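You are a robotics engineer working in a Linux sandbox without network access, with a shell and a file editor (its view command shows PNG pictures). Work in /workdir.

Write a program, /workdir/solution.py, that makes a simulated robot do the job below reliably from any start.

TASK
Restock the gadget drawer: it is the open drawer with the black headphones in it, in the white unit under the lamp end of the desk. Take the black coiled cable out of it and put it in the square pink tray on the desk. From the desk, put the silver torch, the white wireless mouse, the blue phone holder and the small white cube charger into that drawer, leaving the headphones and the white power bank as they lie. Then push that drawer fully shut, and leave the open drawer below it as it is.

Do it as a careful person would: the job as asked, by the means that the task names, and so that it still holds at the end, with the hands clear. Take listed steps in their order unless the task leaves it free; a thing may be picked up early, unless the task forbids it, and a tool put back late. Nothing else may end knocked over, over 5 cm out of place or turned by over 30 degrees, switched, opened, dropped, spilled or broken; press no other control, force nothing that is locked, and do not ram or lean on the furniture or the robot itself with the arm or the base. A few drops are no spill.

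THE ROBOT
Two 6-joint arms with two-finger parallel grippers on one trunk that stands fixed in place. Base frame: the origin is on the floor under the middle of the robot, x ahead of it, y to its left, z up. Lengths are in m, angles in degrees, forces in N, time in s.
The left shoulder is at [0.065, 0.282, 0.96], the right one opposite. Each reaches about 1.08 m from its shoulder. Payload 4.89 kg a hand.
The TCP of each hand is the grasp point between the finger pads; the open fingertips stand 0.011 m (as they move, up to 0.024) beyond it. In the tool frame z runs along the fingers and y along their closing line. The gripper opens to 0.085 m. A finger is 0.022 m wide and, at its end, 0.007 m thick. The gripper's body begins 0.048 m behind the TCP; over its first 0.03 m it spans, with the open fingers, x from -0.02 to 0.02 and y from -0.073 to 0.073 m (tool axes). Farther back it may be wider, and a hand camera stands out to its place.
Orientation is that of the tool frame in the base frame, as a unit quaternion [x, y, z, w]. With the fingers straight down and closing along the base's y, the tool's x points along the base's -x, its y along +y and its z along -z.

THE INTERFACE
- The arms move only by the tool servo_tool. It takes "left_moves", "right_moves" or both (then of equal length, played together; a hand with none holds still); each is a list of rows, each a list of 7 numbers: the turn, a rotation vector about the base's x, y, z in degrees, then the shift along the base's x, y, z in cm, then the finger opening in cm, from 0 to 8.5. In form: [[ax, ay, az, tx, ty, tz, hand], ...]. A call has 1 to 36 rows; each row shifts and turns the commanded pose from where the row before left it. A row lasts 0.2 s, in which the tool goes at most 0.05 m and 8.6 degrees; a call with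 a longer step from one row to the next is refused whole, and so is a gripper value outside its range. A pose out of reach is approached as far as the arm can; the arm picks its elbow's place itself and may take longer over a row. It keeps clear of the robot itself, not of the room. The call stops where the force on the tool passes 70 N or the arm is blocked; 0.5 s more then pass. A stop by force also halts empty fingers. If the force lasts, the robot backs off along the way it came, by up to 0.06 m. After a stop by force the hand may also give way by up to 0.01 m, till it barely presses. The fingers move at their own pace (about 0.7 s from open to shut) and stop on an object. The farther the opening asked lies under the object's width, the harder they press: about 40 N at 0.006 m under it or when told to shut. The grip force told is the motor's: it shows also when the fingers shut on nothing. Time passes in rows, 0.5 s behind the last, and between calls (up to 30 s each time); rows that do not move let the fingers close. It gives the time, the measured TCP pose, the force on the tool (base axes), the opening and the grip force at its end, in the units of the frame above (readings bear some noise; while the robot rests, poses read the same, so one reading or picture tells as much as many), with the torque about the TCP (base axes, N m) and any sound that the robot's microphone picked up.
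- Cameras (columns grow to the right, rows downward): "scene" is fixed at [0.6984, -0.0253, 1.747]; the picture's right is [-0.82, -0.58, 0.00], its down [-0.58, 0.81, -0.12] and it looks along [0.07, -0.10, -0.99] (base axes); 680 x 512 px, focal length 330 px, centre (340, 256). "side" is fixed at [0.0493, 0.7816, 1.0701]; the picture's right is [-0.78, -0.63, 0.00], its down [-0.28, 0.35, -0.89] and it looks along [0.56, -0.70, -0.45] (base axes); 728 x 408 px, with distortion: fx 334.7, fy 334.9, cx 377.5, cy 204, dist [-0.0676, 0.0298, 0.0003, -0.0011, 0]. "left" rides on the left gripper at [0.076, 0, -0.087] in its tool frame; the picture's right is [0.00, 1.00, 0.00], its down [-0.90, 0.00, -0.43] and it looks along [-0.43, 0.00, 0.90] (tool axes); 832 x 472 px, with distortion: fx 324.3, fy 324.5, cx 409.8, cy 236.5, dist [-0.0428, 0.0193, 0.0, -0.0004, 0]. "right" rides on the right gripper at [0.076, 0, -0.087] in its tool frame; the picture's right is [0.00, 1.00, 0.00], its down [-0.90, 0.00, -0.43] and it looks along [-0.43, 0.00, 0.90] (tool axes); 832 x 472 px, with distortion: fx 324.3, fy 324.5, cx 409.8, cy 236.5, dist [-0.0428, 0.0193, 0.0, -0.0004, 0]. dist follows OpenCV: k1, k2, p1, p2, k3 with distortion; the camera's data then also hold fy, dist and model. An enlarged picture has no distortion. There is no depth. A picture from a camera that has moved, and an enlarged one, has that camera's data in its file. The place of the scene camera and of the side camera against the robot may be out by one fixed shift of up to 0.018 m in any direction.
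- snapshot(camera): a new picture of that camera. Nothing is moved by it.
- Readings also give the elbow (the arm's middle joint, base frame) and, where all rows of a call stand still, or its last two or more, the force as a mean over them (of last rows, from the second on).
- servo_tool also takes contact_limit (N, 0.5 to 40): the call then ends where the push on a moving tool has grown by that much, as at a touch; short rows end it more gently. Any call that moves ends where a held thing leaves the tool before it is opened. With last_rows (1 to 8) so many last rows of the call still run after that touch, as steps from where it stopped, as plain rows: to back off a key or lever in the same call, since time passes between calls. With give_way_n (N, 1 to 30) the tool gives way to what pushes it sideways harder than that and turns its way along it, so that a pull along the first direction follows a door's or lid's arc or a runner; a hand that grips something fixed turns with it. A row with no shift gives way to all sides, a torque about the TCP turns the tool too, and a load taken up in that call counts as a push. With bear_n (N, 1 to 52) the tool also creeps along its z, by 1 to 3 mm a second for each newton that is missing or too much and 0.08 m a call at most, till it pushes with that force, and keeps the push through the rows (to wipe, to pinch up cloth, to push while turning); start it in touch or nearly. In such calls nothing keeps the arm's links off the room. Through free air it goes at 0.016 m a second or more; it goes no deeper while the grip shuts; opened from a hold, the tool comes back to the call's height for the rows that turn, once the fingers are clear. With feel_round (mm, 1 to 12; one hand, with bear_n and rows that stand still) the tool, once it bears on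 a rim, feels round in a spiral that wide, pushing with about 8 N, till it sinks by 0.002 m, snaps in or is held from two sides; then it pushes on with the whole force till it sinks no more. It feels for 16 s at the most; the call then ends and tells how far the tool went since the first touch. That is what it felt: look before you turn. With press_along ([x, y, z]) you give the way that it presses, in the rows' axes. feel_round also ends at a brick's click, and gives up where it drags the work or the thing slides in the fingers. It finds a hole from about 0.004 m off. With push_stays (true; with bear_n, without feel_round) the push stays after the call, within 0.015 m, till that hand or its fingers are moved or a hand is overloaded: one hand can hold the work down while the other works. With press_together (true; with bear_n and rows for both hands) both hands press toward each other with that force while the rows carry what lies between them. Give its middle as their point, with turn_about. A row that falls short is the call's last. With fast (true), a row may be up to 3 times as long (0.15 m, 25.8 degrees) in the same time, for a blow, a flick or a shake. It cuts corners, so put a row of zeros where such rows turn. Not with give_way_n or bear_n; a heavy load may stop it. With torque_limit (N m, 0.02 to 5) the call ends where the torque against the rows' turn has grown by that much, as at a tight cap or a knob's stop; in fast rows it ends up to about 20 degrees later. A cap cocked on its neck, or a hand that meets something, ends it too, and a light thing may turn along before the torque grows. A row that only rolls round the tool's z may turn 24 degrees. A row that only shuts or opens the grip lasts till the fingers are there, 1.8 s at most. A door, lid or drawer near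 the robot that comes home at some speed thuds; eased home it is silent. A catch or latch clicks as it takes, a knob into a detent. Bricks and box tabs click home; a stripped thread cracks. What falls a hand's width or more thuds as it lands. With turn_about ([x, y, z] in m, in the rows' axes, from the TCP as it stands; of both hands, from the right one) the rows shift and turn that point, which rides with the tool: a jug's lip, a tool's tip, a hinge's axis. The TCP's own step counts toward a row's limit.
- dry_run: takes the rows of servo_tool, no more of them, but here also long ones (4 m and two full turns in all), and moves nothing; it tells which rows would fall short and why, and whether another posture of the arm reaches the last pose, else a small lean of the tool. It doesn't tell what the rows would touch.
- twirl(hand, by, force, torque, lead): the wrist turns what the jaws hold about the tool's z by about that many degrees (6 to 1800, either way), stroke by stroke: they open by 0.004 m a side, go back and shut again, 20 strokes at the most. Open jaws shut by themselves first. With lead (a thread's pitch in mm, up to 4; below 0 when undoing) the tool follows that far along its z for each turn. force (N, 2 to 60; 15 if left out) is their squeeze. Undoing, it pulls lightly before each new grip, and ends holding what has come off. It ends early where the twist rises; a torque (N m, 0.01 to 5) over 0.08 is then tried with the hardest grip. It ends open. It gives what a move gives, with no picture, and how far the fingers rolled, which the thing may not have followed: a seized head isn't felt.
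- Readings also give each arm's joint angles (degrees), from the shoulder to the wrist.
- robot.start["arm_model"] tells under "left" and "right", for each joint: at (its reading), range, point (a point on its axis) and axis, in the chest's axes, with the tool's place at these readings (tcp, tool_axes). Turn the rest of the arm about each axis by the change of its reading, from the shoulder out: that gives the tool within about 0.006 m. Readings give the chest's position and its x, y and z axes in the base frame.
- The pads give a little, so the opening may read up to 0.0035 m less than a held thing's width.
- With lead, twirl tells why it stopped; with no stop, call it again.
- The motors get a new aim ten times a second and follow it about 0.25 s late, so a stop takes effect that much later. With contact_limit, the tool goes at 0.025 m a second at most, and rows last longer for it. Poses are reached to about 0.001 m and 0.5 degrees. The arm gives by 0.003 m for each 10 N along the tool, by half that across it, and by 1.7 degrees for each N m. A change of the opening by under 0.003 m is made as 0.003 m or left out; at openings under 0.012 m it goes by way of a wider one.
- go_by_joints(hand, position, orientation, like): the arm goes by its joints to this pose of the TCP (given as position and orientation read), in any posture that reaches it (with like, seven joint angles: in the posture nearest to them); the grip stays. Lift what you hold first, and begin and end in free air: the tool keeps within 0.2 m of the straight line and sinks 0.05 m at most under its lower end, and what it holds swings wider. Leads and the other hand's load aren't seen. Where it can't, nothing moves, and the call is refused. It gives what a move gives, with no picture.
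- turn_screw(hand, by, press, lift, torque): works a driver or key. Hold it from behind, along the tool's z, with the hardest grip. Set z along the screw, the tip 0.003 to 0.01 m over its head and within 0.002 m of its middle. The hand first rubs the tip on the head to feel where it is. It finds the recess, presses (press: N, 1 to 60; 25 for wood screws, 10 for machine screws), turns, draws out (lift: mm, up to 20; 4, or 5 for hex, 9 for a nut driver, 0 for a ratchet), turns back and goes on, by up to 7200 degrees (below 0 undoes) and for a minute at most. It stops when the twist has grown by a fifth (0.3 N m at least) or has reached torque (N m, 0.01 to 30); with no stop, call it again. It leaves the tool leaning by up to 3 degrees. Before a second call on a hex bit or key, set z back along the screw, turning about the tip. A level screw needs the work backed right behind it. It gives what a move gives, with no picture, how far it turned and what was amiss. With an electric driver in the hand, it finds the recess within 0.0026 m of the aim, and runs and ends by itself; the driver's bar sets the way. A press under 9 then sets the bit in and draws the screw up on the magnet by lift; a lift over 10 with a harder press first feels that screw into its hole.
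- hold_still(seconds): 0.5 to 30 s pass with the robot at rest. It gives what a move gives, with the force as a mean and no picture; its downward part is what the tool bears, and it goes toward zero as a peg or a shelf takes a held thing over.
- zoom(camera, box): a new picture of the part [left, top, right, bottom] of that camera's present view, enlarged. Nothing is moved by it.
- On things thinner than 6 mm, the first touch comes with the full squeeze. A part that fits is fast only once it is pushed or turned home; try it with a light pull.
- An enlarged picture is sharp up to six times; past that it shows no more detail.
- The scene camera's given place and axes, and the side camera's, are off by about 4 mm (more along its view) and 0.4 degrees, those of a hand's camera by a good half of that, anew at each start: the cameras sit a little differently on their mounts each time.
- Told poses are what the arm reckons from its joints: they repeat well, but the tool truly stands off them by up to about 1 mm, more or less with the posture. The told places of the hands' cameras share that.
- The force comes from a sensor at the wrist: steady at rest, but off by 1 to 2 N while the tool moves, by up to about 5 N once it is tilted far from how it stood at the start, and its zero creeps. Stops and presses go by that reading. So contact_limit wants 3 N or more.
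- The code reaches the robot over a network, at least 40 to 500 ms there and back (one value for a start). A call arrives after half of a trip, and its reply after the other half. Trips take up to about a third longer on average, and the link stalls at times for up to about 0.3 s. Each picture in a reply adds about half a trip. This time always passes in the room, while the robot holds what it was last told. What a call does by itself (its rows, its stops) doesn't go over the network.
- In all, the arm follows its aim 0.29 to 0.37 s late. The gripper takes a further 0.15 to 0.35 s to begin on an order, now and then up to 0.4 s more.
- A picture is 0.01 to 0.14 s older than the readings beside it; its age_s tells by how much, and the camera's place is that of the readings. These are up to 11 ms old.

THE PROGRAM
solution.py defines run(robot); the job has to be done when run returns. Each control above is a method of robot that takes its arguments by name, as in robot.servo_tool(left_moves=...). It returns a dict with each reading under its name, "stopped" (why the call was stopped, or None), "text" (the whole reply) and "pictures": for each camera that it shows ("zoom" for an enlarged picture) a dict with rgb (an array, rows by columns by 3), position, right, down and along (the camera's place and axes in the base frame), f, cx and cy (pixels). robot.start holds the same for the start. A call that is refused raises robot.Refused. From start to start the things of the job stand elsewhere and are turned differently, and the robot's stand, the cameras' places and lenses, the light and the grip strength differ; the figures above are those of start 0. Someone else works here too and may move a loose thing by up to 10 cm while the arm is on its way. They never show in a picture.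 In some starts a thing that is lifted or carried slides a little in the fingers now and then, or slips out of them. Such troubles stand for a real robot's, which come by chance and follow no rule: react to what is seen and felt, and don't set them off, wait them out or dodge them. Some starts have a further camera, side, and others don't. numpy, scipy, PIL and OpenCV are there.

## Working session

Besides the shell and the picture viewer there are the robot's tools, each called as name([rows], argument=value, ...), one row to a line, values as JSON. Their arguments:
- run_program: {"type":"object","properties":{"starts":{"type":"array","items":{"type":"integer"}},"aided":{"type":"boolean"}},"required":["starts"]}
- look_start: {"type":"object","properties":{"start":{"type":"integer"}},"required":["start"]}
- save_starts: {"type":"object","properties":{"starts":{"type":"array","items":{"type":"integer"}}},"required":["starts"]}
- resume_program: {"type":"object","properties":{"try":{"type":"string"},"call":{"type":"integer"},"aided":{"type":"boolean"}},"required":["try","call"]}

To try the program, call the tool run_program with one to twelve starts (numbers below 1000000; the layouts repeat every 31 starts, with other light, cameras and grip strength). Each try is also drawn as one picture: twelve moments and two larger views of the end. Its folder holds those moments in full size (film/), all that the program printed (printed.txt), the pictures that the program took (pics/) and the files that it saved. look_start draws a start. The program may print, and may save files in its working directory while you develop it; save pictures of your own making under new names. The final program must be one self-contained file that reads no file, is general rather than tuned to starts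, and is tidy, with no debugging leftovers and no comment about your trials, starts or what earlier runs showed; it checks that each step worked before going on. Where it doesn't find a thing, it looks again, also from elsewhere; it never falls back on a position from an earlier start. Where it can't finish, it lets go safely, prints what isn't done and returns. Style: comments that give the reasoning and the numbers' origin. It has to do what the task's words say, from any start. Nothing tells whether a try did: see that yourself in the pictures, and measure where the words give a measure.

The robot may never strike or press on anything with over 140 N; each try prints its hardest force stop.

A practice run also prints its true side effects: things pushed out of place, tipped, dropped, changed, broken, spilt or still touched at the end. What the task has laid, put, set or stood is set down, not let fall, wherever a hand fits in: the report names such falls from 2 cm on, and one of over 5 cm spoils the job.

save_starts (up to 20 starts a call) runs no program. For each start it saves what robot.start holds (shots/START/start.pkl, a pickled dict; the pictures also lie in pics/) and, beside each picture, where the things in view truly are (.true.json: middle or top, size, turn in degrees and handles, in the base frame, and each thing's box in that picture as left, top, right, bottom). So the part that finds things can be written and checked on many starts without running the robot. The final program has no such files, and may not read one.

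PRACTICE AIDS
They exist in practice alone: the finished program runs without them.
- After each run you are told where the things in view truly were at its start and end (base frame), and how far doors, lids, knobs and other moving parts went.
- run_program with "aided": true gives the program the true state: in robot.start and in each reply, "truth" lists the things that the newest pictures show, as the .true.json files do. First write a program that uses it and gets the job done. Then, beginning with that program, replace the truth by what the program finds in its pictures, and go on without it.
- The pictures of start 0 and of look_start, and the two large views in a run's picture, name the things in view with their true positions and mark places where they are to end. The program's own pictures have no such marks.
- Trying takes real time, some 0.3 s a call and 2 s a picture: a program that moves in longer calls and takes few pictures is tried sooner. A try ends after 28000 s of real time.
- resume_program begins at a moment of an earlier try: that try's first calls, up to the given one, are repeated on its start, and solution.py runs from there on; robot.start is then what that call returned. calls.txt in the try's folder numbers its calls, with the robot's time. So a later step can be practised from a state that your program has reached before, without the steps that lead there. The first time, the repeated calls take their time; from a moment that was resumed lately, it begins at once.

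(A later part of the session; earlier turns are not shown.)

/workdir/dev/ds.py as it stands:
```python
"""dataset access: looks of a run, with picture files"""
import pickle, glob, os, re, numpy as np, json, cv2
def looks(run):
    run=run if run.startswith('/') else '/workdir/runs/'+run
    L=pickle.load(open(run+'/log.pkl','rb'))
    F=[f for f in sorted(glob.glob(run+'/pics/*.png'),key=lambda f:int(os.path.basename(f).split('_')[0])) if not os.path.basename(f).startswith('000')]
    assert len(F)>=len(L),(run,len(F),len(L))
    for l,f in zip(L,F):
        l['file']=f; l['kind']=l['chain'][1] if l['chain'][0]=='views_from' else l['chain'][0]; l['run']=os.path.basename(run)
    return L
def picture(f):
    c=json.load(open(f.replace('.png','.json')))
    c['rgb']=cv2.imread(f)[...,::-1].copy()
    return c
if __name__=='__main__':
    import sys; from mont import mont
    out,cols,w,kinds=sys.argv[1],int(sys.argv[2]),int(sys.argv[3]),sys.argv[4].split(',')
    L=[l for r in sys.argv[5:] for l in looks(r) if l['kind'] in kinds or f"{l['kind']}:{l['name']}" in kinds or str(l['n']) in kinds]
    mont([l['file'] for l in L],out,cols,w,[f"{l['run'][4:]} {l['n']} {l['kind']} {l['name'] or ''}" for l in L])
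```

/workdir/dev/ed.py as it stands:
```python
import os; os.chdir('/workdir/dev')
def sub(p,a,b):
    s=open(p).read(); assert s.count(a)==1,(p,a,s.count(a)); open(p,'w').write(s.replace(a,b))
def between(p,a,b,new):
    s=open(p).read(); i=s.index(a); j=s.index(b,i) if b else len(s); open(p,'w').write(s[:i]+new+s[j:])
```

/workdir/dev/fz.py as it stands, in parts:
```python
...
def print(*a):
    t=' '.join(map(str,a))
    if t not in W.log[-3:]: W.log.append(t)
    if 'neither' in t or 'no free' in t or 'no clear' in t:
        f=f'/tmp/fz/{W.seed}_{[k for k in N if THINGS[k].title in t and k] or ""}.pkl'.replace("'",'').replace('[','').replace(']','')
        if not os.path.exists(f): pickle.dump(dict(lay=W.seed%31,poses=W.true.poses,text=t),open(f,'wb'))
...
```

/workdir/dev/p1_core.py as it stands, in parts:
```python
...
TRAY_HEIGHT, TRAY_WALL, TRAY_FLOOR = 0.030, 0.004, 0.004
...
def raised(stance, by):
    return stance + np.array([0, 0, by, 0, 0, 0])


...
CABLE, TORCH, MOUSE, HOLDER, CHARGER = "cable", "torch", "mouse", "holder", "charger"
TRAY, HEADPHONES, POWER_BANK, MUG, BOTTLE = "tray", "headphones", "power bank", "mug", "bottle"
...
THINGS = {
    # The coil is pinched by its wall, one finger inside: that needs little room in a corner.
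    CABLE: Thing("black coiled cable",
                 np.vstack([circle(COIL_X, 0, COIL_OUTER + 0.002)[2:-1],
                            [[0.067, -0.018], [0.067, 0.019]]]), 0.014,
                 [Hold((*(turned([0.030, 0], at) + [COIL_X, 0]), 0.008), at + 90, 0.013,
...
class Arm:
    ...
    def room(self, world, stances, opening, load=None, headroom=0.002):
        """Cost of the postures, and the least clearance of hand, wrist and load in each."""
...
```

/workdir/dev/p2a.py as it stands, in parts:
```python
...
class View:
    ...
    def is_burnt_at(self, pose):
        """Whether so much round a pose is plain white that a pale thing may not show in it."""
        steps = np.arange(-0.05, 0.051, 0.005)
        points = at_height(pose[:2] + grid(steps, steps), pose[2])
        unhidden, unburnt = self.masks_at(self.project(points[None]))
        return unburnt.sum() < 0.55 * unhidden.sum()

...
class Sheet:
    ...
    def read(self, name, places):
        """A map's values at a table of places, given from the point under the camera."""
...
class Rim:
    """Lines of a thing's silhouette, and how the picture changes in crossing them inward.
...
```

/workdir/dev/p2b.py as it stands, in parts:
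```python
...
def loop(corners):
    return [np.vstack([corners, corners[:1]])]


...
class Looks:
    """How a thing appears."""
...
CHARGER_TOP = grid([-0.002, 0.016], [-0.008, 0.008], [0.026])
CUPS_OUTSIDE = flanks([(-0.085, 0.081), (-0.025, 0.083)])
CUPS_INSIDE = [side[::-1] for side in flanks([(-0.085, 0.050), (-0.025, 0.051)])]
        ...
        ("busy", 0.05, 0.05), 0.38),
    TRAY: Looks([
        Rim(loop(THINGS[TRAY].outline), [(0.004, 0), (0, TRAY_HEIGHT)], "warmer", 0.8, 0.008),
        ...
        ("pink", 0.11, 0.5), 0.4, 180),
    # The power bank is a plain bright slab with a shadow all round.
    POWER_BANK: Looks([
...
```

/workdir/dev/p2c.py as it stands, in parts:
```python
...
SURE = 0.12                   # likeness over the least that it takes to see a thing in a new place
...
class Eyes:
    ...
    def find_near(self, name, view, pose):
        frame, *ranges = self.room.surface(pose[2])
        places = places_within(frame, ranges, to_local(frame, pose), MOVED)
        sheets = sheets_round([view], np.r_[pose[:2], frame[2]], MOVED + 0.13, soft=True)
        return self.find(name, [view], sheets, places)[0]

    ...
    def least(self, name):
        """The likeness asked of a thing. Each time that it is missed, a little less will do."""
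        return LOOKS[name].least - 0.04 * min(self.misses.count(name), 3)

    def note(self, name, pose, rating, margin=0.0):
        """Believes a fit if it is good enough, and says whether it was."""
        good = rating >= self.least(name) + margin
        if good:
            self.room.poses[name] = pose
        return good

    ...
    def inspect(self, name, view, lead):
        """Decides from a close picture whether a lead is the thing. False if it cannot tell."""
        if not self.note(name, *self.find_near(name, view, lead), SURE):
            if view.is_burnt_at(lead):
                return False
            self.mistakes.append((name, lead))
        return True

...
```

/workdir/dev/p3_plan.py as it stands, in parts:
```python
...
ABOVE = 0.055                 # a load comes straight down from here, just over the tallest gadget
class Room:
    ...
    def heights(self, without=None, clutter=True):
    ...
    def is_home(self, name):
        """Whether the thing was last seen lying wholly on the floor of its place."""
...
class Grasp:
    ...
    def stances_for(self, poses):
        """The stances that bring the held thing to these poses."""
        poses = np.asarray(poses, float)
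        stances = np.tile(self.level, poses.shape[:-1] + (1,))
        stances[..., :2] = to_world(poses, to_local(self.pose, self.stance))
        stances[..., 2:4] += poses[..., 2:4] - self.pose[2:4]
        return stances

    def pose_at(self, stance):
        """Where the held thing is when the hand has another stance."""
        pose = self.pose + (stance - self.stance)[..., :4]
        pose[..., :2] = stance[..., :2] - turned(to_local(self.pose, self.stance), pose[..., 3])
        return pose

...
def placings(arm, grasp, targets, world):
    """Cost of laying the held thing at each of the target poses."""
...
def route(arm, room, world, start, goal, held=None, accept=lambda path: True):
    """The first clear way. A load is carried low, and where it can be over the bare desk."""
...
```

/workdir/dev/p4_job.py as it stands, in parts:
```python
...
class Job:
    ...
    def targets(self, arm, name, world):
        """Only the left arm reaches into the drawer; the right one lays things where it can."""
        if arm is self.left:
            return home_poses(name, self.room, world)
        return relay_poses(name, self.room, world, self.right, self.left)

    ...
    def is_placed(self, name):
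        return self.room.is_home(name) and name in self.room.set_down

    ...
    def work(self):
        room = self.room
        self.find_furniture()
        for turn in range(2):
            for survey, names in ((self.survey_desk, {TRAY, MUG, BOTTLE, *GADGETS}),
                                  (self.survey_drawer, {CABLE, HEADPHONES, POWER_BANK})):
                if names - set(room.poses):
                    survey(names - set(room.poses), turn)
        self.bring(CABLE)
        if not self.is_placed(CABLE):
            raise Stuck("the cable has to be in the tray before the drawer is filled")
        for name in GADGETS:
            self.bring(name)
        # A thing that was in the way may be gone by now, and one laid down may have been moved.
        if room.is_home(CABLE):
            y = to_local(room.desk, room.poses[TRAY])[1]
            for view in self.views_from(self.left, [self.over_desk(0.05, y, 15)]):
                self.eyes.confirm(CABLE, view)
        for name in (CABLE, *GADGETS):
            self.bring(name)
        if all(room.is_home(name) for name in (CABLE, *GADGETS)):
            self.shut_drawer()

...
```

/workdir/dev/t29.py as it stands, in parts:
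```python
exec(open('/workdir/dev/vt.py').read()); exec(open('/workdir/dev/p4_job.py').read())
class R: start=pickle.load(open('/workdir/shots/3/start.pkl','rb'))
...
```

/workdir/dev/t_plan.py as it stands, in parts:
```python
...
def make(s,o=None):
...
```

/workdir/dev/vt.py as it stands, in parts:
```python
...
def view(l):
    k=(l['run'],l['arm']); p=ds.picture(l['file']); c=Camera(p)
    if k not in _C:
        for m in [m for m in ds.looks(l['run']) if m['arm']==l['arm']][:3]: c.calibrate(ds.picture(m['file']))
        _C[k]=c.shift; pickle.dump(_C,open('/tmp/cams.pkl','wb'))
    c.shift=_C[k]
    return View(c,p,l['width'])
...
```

```bash
cd /workdir; export OMP_NUM_THREADS=1; rm /tmp/tray.pkl; python3 - <<'E'
import sys; sys.path.insert(0,'/workdir/dev')
from ed import *
between('p2b.py','''    TRAY: Looks([''','''    # The power bank is a plain''','''    # The tray's light rim can merge with the desk. That it is pink just within its silhouette and
    # not beyond tells that rim from the foot of the far wall.
    TRAY: Looks([
        Rim(loop(THINGS[TRAY].outline), TRAY_PROFILE, "warmer", 0.6, 0.008),
        Rim(loop(THINGS[TRAY].outline), TRAY_PROFILE + [0.008, 0], "pink", 0.5, 0.016),
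        Rim(loop(THINGS[TRAY].outline), TRAY_PROFILE - [0.006, 0], "pink", -1.0, 0.016)],
        ("pink", 0.11, 0.5), 0.4, 180),
''')
sub('p2b.py','''CUPS_OUTSIDE =''','''TRAY_PROFILE = np.array([(0.004, 0), (0, TRAY_HEIGHT)])
CUPS_OUTSIDE =''')
sub('p2c.py','''        if not self.note(name, *self.find_near(name, view, lead), SURE):
            if view.is_burnt_at(lead):
                return False
''','''        pose, rating = self.find_near(name, view, lead)
        if not self.note(name, pose, rating, SURE):
            if rating >= self.least(name) or view.is_burnt_at(lead):
                return False
''')
sub('p4_job.py','''        if not self.is_placed(CABLE):
            raise Stuck''','''        if not room.is_home(CABLE):
            raise Stuck''')
E
cd /workdir; cat dev/t_plan.py | head -40; cat > dev/t39.py <<'E'
exec(open('/workdir/dev/t_plan.py').read().split("def play")[0])
import ds
L=ds.looks('040_start1041'); l=[l for l in L if l['kind']=='lay'][-1]; print(l['n'],l['stance'],l['held'])
job=make(1041%31); job.room.poses=l['poses']; job.room.drawer=l['drawer']; job.room.desk=l['desk']
arm=job.left; h=l['held']; held=Grasp(CABLE,h['pose'],h['stance'],h['width'],0,0)
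start=l['stance'].copy(); start[2]=.7911
world=job.room.heights(); poses,cost=job.targets(arm,CABLE,world)
for m in [m for m in L if m['kind']=='lay']:
    p=held.pose_at(m['stance']); cost=cost+6*(np.linalg.norm(poses[:,:2]-p[:2],axis=1)<.005)
cost=placings(arm,held,(poses,cost),world)
for k in np.argsort(cost)[:12]:
    above=raised(held.stances_for(poses[k]),ABOVE)
    print(cost[k].round(2),poses[k].round(3),above.round(3),[route(arm,job.room,world,s,above,held) is not None for s in (start,l['stance'])])
E
python3 dev/t39.py; cat runs/040_start1041/calls.txt | sed -n 110,120p | cut -c1-200
```

```text
import sys,time; sys.path.insert(0,'/workdir/dev')
import pickle, numpy; numpy.set_printoptions(suppress=True,linewidth=200)
for f in ('p1_core','p2a','p2b','p2c','p3_plan','p4_job'): exec(open(f'/workdir/dev/{f}.py').read())
from u import truth, off
N={CABLE:'coiled cable',TORCH:'torch',MOUSE:'white wireless mouse',HOLDER:'blue phone holder',CHARGER:'small white charger',TRAY:'pink tray',MUG:'mug',BOTTLE:'water bottle'}
def make(s,o=None):
    class R: start=pickle.load(open(f'/workdir/shots/{s}/start.pkl','rb'))
    job=Job(R); room=job.room
    T=truth(s); o0=off(s); o=o0 if o is None else o; o4=np.r_[o,0]
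    room.drawer=np.array([.34,.25,DRAWER_Z,0])+o4; room.desk=np.array([.74,.25,DESK_Z,0])+o4
    for k,n in N.items():
        t=T.get(n) or {'centre':np.array(truth(0)[n]['centre'])+o0,'yaw':-90}
        room.poses[k]=np.array([*(t['centre']+o-o0)[:2],DRAWER_Z if k==CABLE else DESK_Z,t['yaw']+(90 if k==TRAY else 0)])
    room.poses[HEADPHONES]=np.array([.70,.25,DRAWER_Z,0])+o4; room.poses[POWER_BANK]=np.array([.47,.17,DRAWER_Z,3])+o4
    w=HeightMap()
    w.add(np.array([.87,.19,0,-20])+o4,rectangle(-.07,.07,-.012,.012),DESK_Z+.03)
    w.add(np.array([.84,.33,0,8])+o4,rectangle(-.04,.04,-.04,.04),DESK_Z+.03)
    w.add(np.array([1.085,-.45,0,0])+o4,rectangle(-.04,.04,-.06,.06),DESK_Z+.03)
    w.add(np.array([1.02,0,0,0])+o4,rectangle(0,.4,-.35,.2),DESK_Z+.004)
    room.clutter=w.height>DESK_Z+.01
    return job
def play(job,tag):
    room=job.room
    for name in (CABLE,)+GADGETS:
        for hop in range(3):
            try: arm,g=job.plan(name)
            except Stuck as e: print(tag,'FAIL',e,room.poses[name].round(3)); room.poses.pop(name); break
            p0=room.poses.pop(name); world=room.heights(); tg=job.targets(arm,name,world); c=placings(arm,g,tg,world); t=tg[0][c.argmin()]
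            r=route(arm,room,world,raised(g.stance,.05),raised(g.stances_for(t),.055),g)
            print(tag,'%-8s%s cost %.1f grasp %.1f'%(name,arm.name[0],g.cost+c.min(),g.cost),g.stance[3:].round(),'open %.3f w %.3f'%(g.opening,g.width),'->',(t-np.r_[room.drawer[:2]-[.34,.25],0,0]).round(3),'NOROUTE' if r is None else 'top %.2f'%max(p[2] for p in r))
            room.poses[name]=t; room.set_down.add(name)
            if arm.name=='left': break
if __name__=='__main__':
  for s in (map(int,sys.argv[1:]) if sys.argv[1:] else range(31)): play(make(s),s)
  import resource; print('peak MB',resource.getrusage(0).ru_maxrss//1024,'cpu',time.process_time())
112 [  0.8386      -0.1397       0.8221     119.45592567 -21.31270528  -0.29962999] {'name': 'cable', 'pose': array([  0.85434673,  -0.11069138,   0.794     , 513.02309411]), 'stance': array([  0.847     ,  -0.1325    ,   0.8225    , 128.90551082, -21.08165299,   0.01387755]), 'width': 0.013}
1.6 [  0.857  -0.115   0.738 150.   ] [   0.849   -0.136    0.822 -234.118  -21.082    0.   ] [True, True]
1.71 [  0.859  -0.123   0.738 144.   ] [   0.848   -0.143    0.822 -240.118  -21.082    0.   ] [True, True]
1.79 [  0.857  -0.115   0.738 156.   ] [   0.851   -0.137    0.822 -228.118  -21.082    0.   ] [True, True]
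1.98 [  0.857  -0.103   0.738 162.   ] [   0.853   -0.126    0.822 -222.118  -21.082    0.   ] [True, True]
1.98 [  0.855  -0.103   0.738 162.   ] [   0.851   -0.126    0.822 -222.118  -21.082    0.   ] [True, True]
1.98 [  0.857  -0.105   0.738 162.   ] [   0.853   -0.128    0.822 -222.118  -21.082    0.   ] [True, True]
1.98 [  0.855  -0.105   0.738 162.   ] [   0.851   -0.128    0.822 -222.118  -21.082    0.   ] [True, True]
2.0 [  0.857  -0.115   0.738 162.   ] [   0.853   -0.138    0.822 -222.118  -21.082    0.   ] [True, True]
2.58 [  0.845  -0.123   0.738 138.   ] [   0.832   -0.142    0.822 -246.118  -21.082    0.   ] [True, True]
2.63 [  0.859  -0.123   0.738 138.   ] [   0.846   -0.142    0.822 -246.118  -21.082    0.   ] [True, True]
2.68 [  0.861  -0.123   0.738 138.   ] [   0.848   -0.142    0.822 -246.118  -21.082    0.   ] [True, True]
2.72 [  0.861  -0.117   0.738 144.   ] [   0.85    -0.137    0.822 -240.118  -21.082    0.   ] [True, True]
110 183.5 s dry_run
111 184.8 s servo_tool
112 184.9 s snapshot
113 186.5 s servo_tool
114 188.4 s servo_tool
115 189.9 s servo_tool
116 191.3 s servo_tool
117 192.8 s servo_tool
118 193.0 s dry_run
119 198.7 s servo_tool
120 198.8 s snapshot
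```

```bash
cd /workdir; ls; ls dev; wc -l dev/p*.py solution.py; cat dev/build.py
```

```text
__pycache__
dev
pics
runs
shots
solution.py
start0
v
aid.py
bak1
bak2
bak3
bak4
bak5
base_explore.py
bdrop.sh
build.py
cand.py
dict_.py
drop.py
ds.py
ed.py
fz.py
mont.py
p1_core.py
p2a.py
p2a_old.py
p2b.py
p2b_old.py
p2c.py
p3_plan.py
p4_job.py
show.py
sum3.py
summ.py
summ2.py
t1.py
t10.py
t11.py
t12.py
t13.py
t14.py
t15.py
t16.py
t17.py
t18.py
t19.py
t2.py
t20.py
t21.py
t22.py
t23.py
t24.py
t25.py
t25b.py
t26.py
t27.py
t28.py
t29.py
t2r.py
t3.py
t30.py
t31.py
t32.py
t33.py
t34.py
t35.py
t36.py
t37.py
t38.py
t39.py
t4.py
t5.py
t6.py
t6r.py
t7.py
t8.py
t9.py
t9r.py
t_cal.py
t_dbg.py
t_ik.py
t_plan.py
t_push.py
u.py
vt.py
   439 dev/p1_core.py
   364 dev/p2a.py
   247 dev/p2a_old.py
   197 dev/p2b.py
   113 dev/p2b_old.py
   326 dev/p2c.py
   379 dev/p3_plan.py
   425 dev/p4_job.py
  2225 solution.py
  4715 total
import sys
mode=sys.argv[1]
s=''.join(open(f'/workdir/dev/{p}.py').read() for p in ('p1_core','p2a','p2b','p2c','p3_plan','p4_job'))
if mode!='final': s+=f'\n_AID={mode=="aid"}\n'+open('/workdir/dev/aid.py').read()
compile(s,'solution.py','exec')
open(sys.argv[2] if sys.argv[2:] else '/workdir/solution.py','w').write(s)
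print(mode,len(s.split('\n')),'lines')
```

```bash
cd /workdir; cat dev/p4_job.py
```

```text
# ----------------------------------------------------------------------------------------------
# The job
# ----------------------------------------------------------------------------------------------
TOUCH = 4.0                   # N: over the 1 to 2 N that the wrist sensor is off by in motion
BEAR = 6.0                    # N on top of a thing to drag it: several times the weight of any
ATTEMPTS = 10                 # for each thing; a relay, a slip or a moved thing each use up one
LOOK_Z = 1.02                 # the fingertips then pass over the bottle, the tallest thing
CARRYING = 0.028              # a row's step with a load: 0.14 m/s, so that nothing swings
FEELING = 0.004               # and where a touch is expected: 0.02 m/s, so that it stops in time
PUSH_Z = 0.385                # the fingertips then meet the drawer's front under its grip notch
SHUT = 0.008                  # a smaller gap is within what the desk's edge may be misjudged by
SQUEEZE = 0.013               # asked under a thing's width: twice what gives the full grip force


class Job:
    def __init__(self, robot):
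        self.link = Link(robot)
        self.left, self.right = self.arms = Arm("left", self.link), Arm("right", self.link)
        self.room = Room()
        self.eyes = Eyes(self.link, self.room)
        self.failed_grasps = []
        self.carried = set()
        self.drawer_shut = False

    # Moving ---------------------------------------------------------------------------------
    def travel(self, arm, goal, held=None):
        path = route(arm, self.room, self.room.heights(), arm.stance, goal, held, arm.can_follow)
        if path is None:
            raise Stuck(f"the {arm.name} hand has no clear way")
        self.move(arm, path[1:], held, CARRYING if held else STRIDE)

    def move(self, arm, path, held=None, step=STRIDE):
        done = arm.follow(path, step)
        self.check_grip(arm, held)
        if not done:
            raise Stuck(f"the {arm.name} hand was stopped on its way")

    def check_grip(self, arm, held):
        if held and not arm.grips():
            raise Slipped(f"the {THINGS[held.name].title} slipped out of the fingers")

    def back_off(self, arm, by):
        """Along the fingers, which keeps in sight what they leave; if that is tight, upward."""
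        stances = np.array([backed(arm.stance, by), raised(arm.stance, by), arm.stance])
        cost, room = arm.room(self.room.heights(), stances, arm.opening)
        self.move(arm, [stances[np.argmax(cost + tightness(room) < np.inf)]])

    def park(self, arm):
        """Up beside its own shoulder, out of the other arm's way and of everything else."""
        goal = np.array([0.45, 1.3 * arm.shoulder[1], 1.0, 0, 0, 0])
        if np.linalg.norm(arm.stance[:3] - goal[:3]) > 0.01:
            self.travel(arm, goal)

    def make_room_for(self, arm):
        self.park(self.right if arm is self.left else self.left)

    # Looking --------------------------------------------------------------------------------
    def views_from(self, arm, stances):
        """Pictures from those of the stances that the hand can get to."""
        self.make_room_for(arm)
        arm.opening = WIDE_OPEN
        views = []
        for stance in stances:
            try:
                self.travel(arm, arm.within_reach(stance))
            except Stuck:
                continue
            views.append(self.eyes.look(arm))
        return views

    def find_furniture(self):
        """From high over where the robot faces, so no knowledge of the room is needed."""
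        views = []
        for x, y, pitch in [(0.6, 0.25, -22), (0.68, 0.25, 0), (0.62, 0.1, -10), (0.62, 0.4, -10)]:
            self.move(self.left, [np.array([x, y, LOOK_Z, 0, pitch, 0])])
            views.append(self.eyes.look(self.left))
            if len(views) > 1 and self.eyes.find_furniture(views):
                return
        raise Stuck("the desk and its open drawer were not found")

    def over_desk(self, x, y, pitch):
        return np.r_[to_world(self.room.desk, [x, y]), LOOK_Z, self.room.desk[3], pitch, 0]

    def at_drawer(self, x, z, pitch, y=0.0):
        return np.r_[to_world(self.room.drawer, [x, y]), z, self.room.drawer[3], pitch, 0]

    def survey_desk(self, names, turn=0):
        """Six overlapping pictures, at a slant: from straight above, the desk glares.

        Each further turn of a search looks from other places.
        """
        ahead, pitch = [(0.05, 15), (0.12, 5), (-0.02, 25)][turn]
        views = []
        for arm, places in ((self.left, (0.05, -0.17, -0.38)), (self.right, (-0.3, -0.55, -0.77))):
            views += self.views_from(arm, [self.over_desk(ahead, y, pitch) for y in places])
        if views:
            self.follow_leads(self.eyes.survey_desk(views, names))
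            self.eyes.mark_clutter(views)

    def survey_drawer(self, names, turn=0):
        """One picture that holds all of the drawer, and a nearer one of its front half."""
        side = (0, 0.06, -0.06)[turn]
        views = self.views_from(self.left, [self.at_drawer(0.24, 0.72, -22, side),
                                            self.at_drawer(0.22, 0.55, -15, side)])
        if views:
            self.follow_leads(self.eyes.survey_drawer(views, names))

    def follow_leads(self, leads):
        """What lies far off or behind the tray is hard to make out, so a close look decides."""
        for name, lead in leads:
            for arm, stance in lookouts(self.arms, lead, self.room.heights()):
                if name in self.room.poses or any(self.eyes.inspect(name, view, lead)
                                                  for view in self.views_from(arm, [stance])):
                    break

    def search(self, name, near=None):
        """Looks for a thing thrice over. One that was carried may have fallen on either side."""
        surveys = [self.survey_desk, self.survey_drawer]
        if name not in self.carried:
            surveys = [surveys[name == CABLE]]
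        elif near is not None and to_local(self.room.desk, near)[0] < 0:
            surveys.reverse()
        for turn in range(3):
            for survey in surveys:
                if name not in self.room.poses:
                    survey({name}, turn)
            if name in self.room.poses:
                return
            self.eyes.misses.append(name)
        raise Lost(f"the {THINGS[name].title} was not found")

    # Taking and laying ----------------------------------------------------------------------
    def targets(self, arm, name, world):
        """Only the left arm reaches into the drawer; the right one lays things where it can."""
        if arm is self.left:
            return home_poses(name, self.room, world)
        return relay_poses(name, self.room, world, self.right, self.left)

    def carry_plans(self, name, world):
        """Arms and grasps with which the thing can be taken, carried and laid, the best first."""
        pose, options = self.room.poses[name], []
        # A relay is one more chance to drop the thing, and a second relay seldom gains anything.
        for arm, extra in ((self.left, 0.0), (self.right, 5.0 + 15 * (name in self.room.set_down))):
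            if not options or options[0][0] > extra:
                targets = self.targets(arm, name, self.room.heights(name))
                options += [(cost + extra + self.distrust(grasp), arm, grasp, target)
                            for cost, grasp, target in transfers(arm, name, pose, targets, world)]
                options.sort(key=lambda option: option[0])
        for _, arm, grasp, target in options:
            gains = np.linalg.norm((target - pose)[:3]) > 0.01 or abs(wrap(target - pose)[3]) > 10
            if gains and route(arm, self.room, world, raised(grasp.stance, 0.05),
                               raised(grasp.stances_for(target), ABOVE), grasp):
                yield arm, grasp

    def plan(self, name):
        """The arm and the grasp with which the thing is best carried off or, boxed in, dragged."""
        def cost(plan):
            return plan[1].cost + self.distrust(plan[1])

        # Most clutter is flatter than it is taken to be, and the fingers come down by touch.
        for clutter in (True, False):
            world = self.room.heights(name, clutter)
            plans = list(itertools.islice(self.carry_plans(name, world), 1))
            if THINGS[name].perch and (not plans or cost(plans[0]) > DRAG):
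                plans += [(arm, drag) for arm in self.arms
                          for drag in drags(arm, name, self.room.poses[name], self.room, world)]
            if plans:
                return min(plans, key=cost)
        raise Stuck(f"neither arm can take the {THINGS[name].title} where it lies")

    def distrust(self, grasp):
        """A grasp is noted as failed before it is tried, and struck off when it has worked."""
        return 4.0 * sum(np.linalg.norm(stance[:3] - grasp.stance[:3]) < 0.012
                         and abs(wrap(stance - grasp.stance)[3:]).sum() < 20
                         for stance in self.failed_grasps)

    def approach(self, name):
        """Brings a hand just over the thing, planning anew as long as it is seen elsewhere."""
        arm, grasp = self.plan(name)
        for _ in range(5):
            self.failed_grasps.append(grasp.stance)
            self.make_room_for(arm)
            arm.opening = WIDE_OPEN
            self.travel(arm, backed(grasp.stance, HOVER))
            self.look_again(arm, name)
            self.failed_grasps.pop()
            came, (arm, grasp) = arm, self.plan(name)
            change = abs(arm.unwound(backed(grasp.stance, HOVER)) - came.stance)
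            if arm is came and change[:3].max() < 0.04 and change[3:].max() < 20:
                # A last look from just over it shows whether it has been moved meanwhile.
                arm.opening = grasp.opening
                self.move(arm, [backed(grasp.stance, THINGS[name].height + 0.02)], step=0.03)
                if self.eyes.still_there(name, self.eyes.look(arm)):
                    return arm, grasp
                self.move(arm, [backed(grasp.stance, HOVER)])
        raise Stuck(f"the {THINGS[name].title} is not seen twice in one place")

    def look_again(self, arm, name):
        self.eyes.update(name, self.eyes.look(arm))
        if name not in self.room.poses:
            raise Stuck(f"the {THINGS[name].title} is not where it was")

    def drag(self, arm, perch):
        """Slides a thing along under the fingertips: their rubber grips it better than the desk."""
        self.failed_grasps.append(perch.stance)
        arm.follow([backed(perch.stance, -0.01)], FEELING, contact_limit=TOUCH)
        if abs(arm.stance[2] - perch.stance[2]) > 0.008:
            raise Stuck(f"the fingers did not come to rest on the {THINGS[perch.name].title}")
        arm.follow([arm.stance], bear_n=BEAR)
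        arm.follow([arm.stance + np.r_[perch.drag_to - perch.pose, 0, 0]], FEELING, bear_n=BEAR)
        self.move(arm, [backed(arm.stance, 0.02)], step=0.01)
        self.room.poses[perch.name] = perch.drag_to
        arm.opening = WIDE_OPEN
        self.back_off(arm, HOVER - 0.02)
        self.look_again(arm, perch.name)

    def take(self, arm, grasp):
        name = grasp.name
        self.failed_grasps.append(grasp.stance)
        arm.follow([grasp.stance], FEELING, contact_limit=TOUCH)
        if np.linalg.norm(arm.stance[:3] - grasp.stance[:3]) > 0.005:
            raise Stuck(f"the fingers met something on their way to the {THINGS[name].title}")
        arm.set_opening(grasp.width - SQUEEZE)
        # The pads give by up to 3.5 mm, and a thing gripped a little askew is a little wider.
        if not -0.006 < arm.reading("gripper_width") - grasp.width < 0.005:
            self.eyes.forget(name, mistaken=not arm.grips())
            raise Stuck(f"the fingers did not close on the {THINGS[name].title} as they should")
        self.failed_grasps.pop()
        self.carried.add(name)
        grasp.stance = arm.stance
        self.eyes.forget(name)
        clear = lifted(arm, grasp, self.room.heights())
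        self.move(arm, [clear, raised(clear, 0.024)], grasp, step=0.015)

    def lay(self, arm, held):
        """Sets the held thing down by touch; where it meets something too high, tries beside."""
        blocked, heights, looked = [], [], False
        for _ in range(8):
            world = self.room.heights()
            poses, cost = self.targets(arm, held.name, world)
            for pose in blocked:
                distance = np.linalg.norm(poses[:, :2] - pose[:2], axis=1)
                cost = cost + 6 * (distance < (0.005 if held.name == CABLE else 0.025))
            turn = abs(wrap(held.stances_for(poses)[:, 3] - arm.stance[3]))
            cost = placings(arm, held, (poses, cost + looked * np.minimum(turn / 30, 1.5)), world)
            if not np.isfinite(cost).any():
                break
            target = poses[cost.argmin()]
            stance = held.stances_for(target)
            above = raised(stance, ABOVE)
            change = abs(arm.unwound(above) - arm.stance)
            if not looked or change[:3].max() > 0.04 or change[3:].max() > 20:
                self.travel(arm, above, held)
                self.eyes.update_held(held, arm.stance, self.eyes.look(arm))
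                looked = True
                continue
            self.move(arm, [above, raised(stance, 0.04)], held, step=0.02)
            arm.follow([raised(stance, -0.006)], FEELING, contact_limit=TOUCH)
            self.check_grip(arm, held)
            # An early touch is an obstacle, or the thing has slid down in the fingers. It has slid
            # if no obstacle is that low, or if it touched equally early in another place.
            early = arm.stance[2] - stance[2]
            as_before = any(abs(early - other) < 0.002 for other in heights)
            if early < (0.022 if as_before else 0.013):
                self.release(arm, held, target)
                return
            blocked.append(target)
            heights.append(early)
            looked = False
        raise Stuck(f"no free place was found for the {THINGS[held.name].title}")

    def release(self, arm, held, target):
        """Opens, rises straight out of the thing, and looks whether it lies where it should."""
        arm.set_opening(arm.reading("gripper_width") + RELEASE)
        self.room.poses[held.name] = target
        self.room.set_down.add(held.name)
        self.move(arm, [raised(arm.stance, 0.05)], step=0.015)
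        self.back_off(arm, HOVER - 0.04)
        self.eyes.confirm(held.name, self.eyes.look(arm))

    def let_go(self):
        """Leaves both hands empty and clear; what one still holds is set down under it."""
        for arm in self.arms:
            if arm.grips():
                floor = DESK_Z if to_local(self.room.desk, arm.stance)[0] > 0 else DRAWER_Z
                arm.follow([raised(arm.stance, floor + 0.02 - arm.stance[2])], FEELING,
                           contact_limit=TOUCH)
                arm.set_opening(arm.reading("gripper_width") + RELEASE)
            height = arm.stance[2] - (DESK_Z if arm.stance[2] > DESK_Z else DRAWER_Z)
            if height < 0.1:
                arm.follow([raised(arm.stance, 0.11 - height)], 0.02)

    def is_placed(self, name):
        return self.room.is_home(name) and name in self.room.set_down

    def bring(self, name):
        """Sets a thing down in its place. One that has merely fallen there is taken up again.

        It is sought before it is given up, too, so that nothing gets laid on top of it.
        """
        near, troubles = None, collections.Counter()
        for attempt in itertools.count():
            arm = None
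            try:
                self.search(name, near)
                if name == CABLE:
                    self.search(TRAY)
                hopeless = attempt >= ATTEMPTS or max(troubles.values(), default=0) > 3
                if self.is_placed(name) or hopeless:
                    return
                near = self.room.poses[name]
                arm, grasp = self.approach(name)
                if grasp.drag_to is None:
                    self.take(arm, grasp)
                    self.lay(arm, grasp)
                else:
                    self.drag(arm, grasp)
            except Stuck as trouble:
                print(f"Trouble: {trouble}")
                near = near if arm is None else arm.stance
                self.let_go()
                if isinstance(trouble, Lost) or attempt >= ATTEMPTS:
                    return
                if isinstance(trouble, Slipped):
                    self.eyes.fallen.add(name)
                else:
                    troubles[str(trouble)] += 1
                self.eyes.forget(name)

    # Shutting the drawer --------------------------------------------------------------------
    def get_before_drawer(self, arm):
        """Brings the shut fingers down between the robot and the drawer's front.

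        The wrist has to stay off the robot's own plate, so the hand comes down leaning back.
        """
        at, world = self.at_drawer, self.room.heights()
        for gap, y, pitch in itertools.product((0.05, 0.04, 0.03), (0, -0.13, -0.19),
                                               (-15, -30, -40)):
            path = [arm.stance, at(0.08, 0.49, pitch, y), at(-gap, 0.47, pitch, y),
                    at(-gap, 0.41, pitch, y), at(-gap - 0.005, PUSH_Z, pitch / 2, y),
                    at(-gap, PUSH_Z, 0)]
            if arm.room(world, sampled(path, 0.004), 0.0)[1].min() > 0.006 and arm.can_follow(path):
                self.move(arm, path[1:], step=0.03)
                return
        raise Stuck("the hand cannot get in front of the drawer")

    def shut_drawer(self):
        arm, at = self.left, self.at_drawer
        shut = to_local(self.room.drawer, self.room.desk)[0] + OVERHANG      # where its face ends
        self.make_room_for(arm)
        arm.opening = 0.0
        self.travel(arm, at(min(0.15, shut - 0.17), 0.53, -15))
        self.get_before_drawer(arm)
        # The side of the fingers pushes until the wrist nears the desk; then the hand leans and
        # their tips do. These stand so far ahead of the TCP:
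        side, tips = 0.011, 0.025
        tips_z = PUSH_Z - 0.025
        self.move(arm, [at(0.0, PUSH_Z, 0)], step=FEELING)
        self.move(arm, [at(shut - 0.15 - side, PUSH_Z, 0)], step=0.01)
        self.move(arm, [at(shut - 0.20, PUSH_Z, 0), at(shut - 0.20, tips_z, 45)], step=0.02)
        self.move(arm, [at(shut - 0.165, tips_z, 45)], step=0.005)
        # Eased home at 6 mm/s, and pressed harder, up to the 40 N that a drawer may take, only if
        # it is felt or seen to stop short of the unit's face.
        for push in (15, 30, 40):
            self.move(arm, [at(shut - tips - 0.03, tips_z, 45)], step=0.01)
            arm.follow([at(shut - tips + 0.02, tips_z, 45)], 0.0012, contact_limit=push)
            felt = shut - tips - to_local(self.room.drawer, arm.stance)[0]
            self.move(arm, [at(shut - 0.16, 0.40, 45), at(shut - 0.19, 0.56, 0)], step=0.03)
            self.drawer_shut = max(felt, self.eyes.drawer_gap(self.eyes.look(arm))) < SHUT
            if self.drawer_shut:
                return
            self.move(arm, [at(shut - 0.16, 0.40, 45)], step=0.03)

    # All of it ------------------------------------------------------------------------------
    def work(self):
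        room = self.room
        self.find_furniture()
        for turn in range(2):
            for survey, names in ((self.survey_desk, {TRAY, MUG, BOTTLE, *GADGETS}),
                                  (self.survey_drawer, {CABLE, HEADPHONES, POWER_BANK})):
                if names - set(room.poses):
                    survey(names - set(room.poses), turn)
        self.bring(CABLE)
        if not room.is_home(CABLE):
            raise Stuck("the cable has to be in the tray before the drawer is filled")
        for name in GADGETS:
            self.bring(name)
        # A thing that was in the way may be gone by now, and one laid down may have been moved.
        if room.is_home(CABLE):
            y = to_local(room.desk, room.poses[TRAY])[1]
            for view in self.views_from(self.left, [self.over_desk(0.05, y, 15)]):
                self.eyes.confirm(CABLE, view)
        for name in (CABLE, *GADGETS):
            self.bring(name)
        if all(room.is_home(name) for name in (CABLE, *GADGETS)):
            self.shut_drawer()

    def withdraw(self):
        if self.room.desk is not None:
            self.let_go()
            for arm in self.arms:
                self.park(arm)

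    def undone(self):
        steps = []
        for name in (CABLE, *GADGETS):
            title, place = THINGS[name].title, "pink tray" if name == CABLE else "drawer"
            if not self.room.is_home(name):
                steps.append(f"the {title} is not in the {place}")
            elif not self.is_placed(name):
                steps.append(f"the {title} fell into the {place} and was not laid anew")
        return steps + ["the drawer is not shut"] * (not self.drawer_shut)


def run(robot):
    job = Job(robot)
    for step in (job.work, job.withdraw):
        try:
            step()
        except (Stuck, robot.Refused) as trouble:
            print(f"Giving up: {trouble}")
    undone = job.undone()
    print("Not done: " + "; ".join(undone) if undone else "The drawer is restocked and shut.")
```

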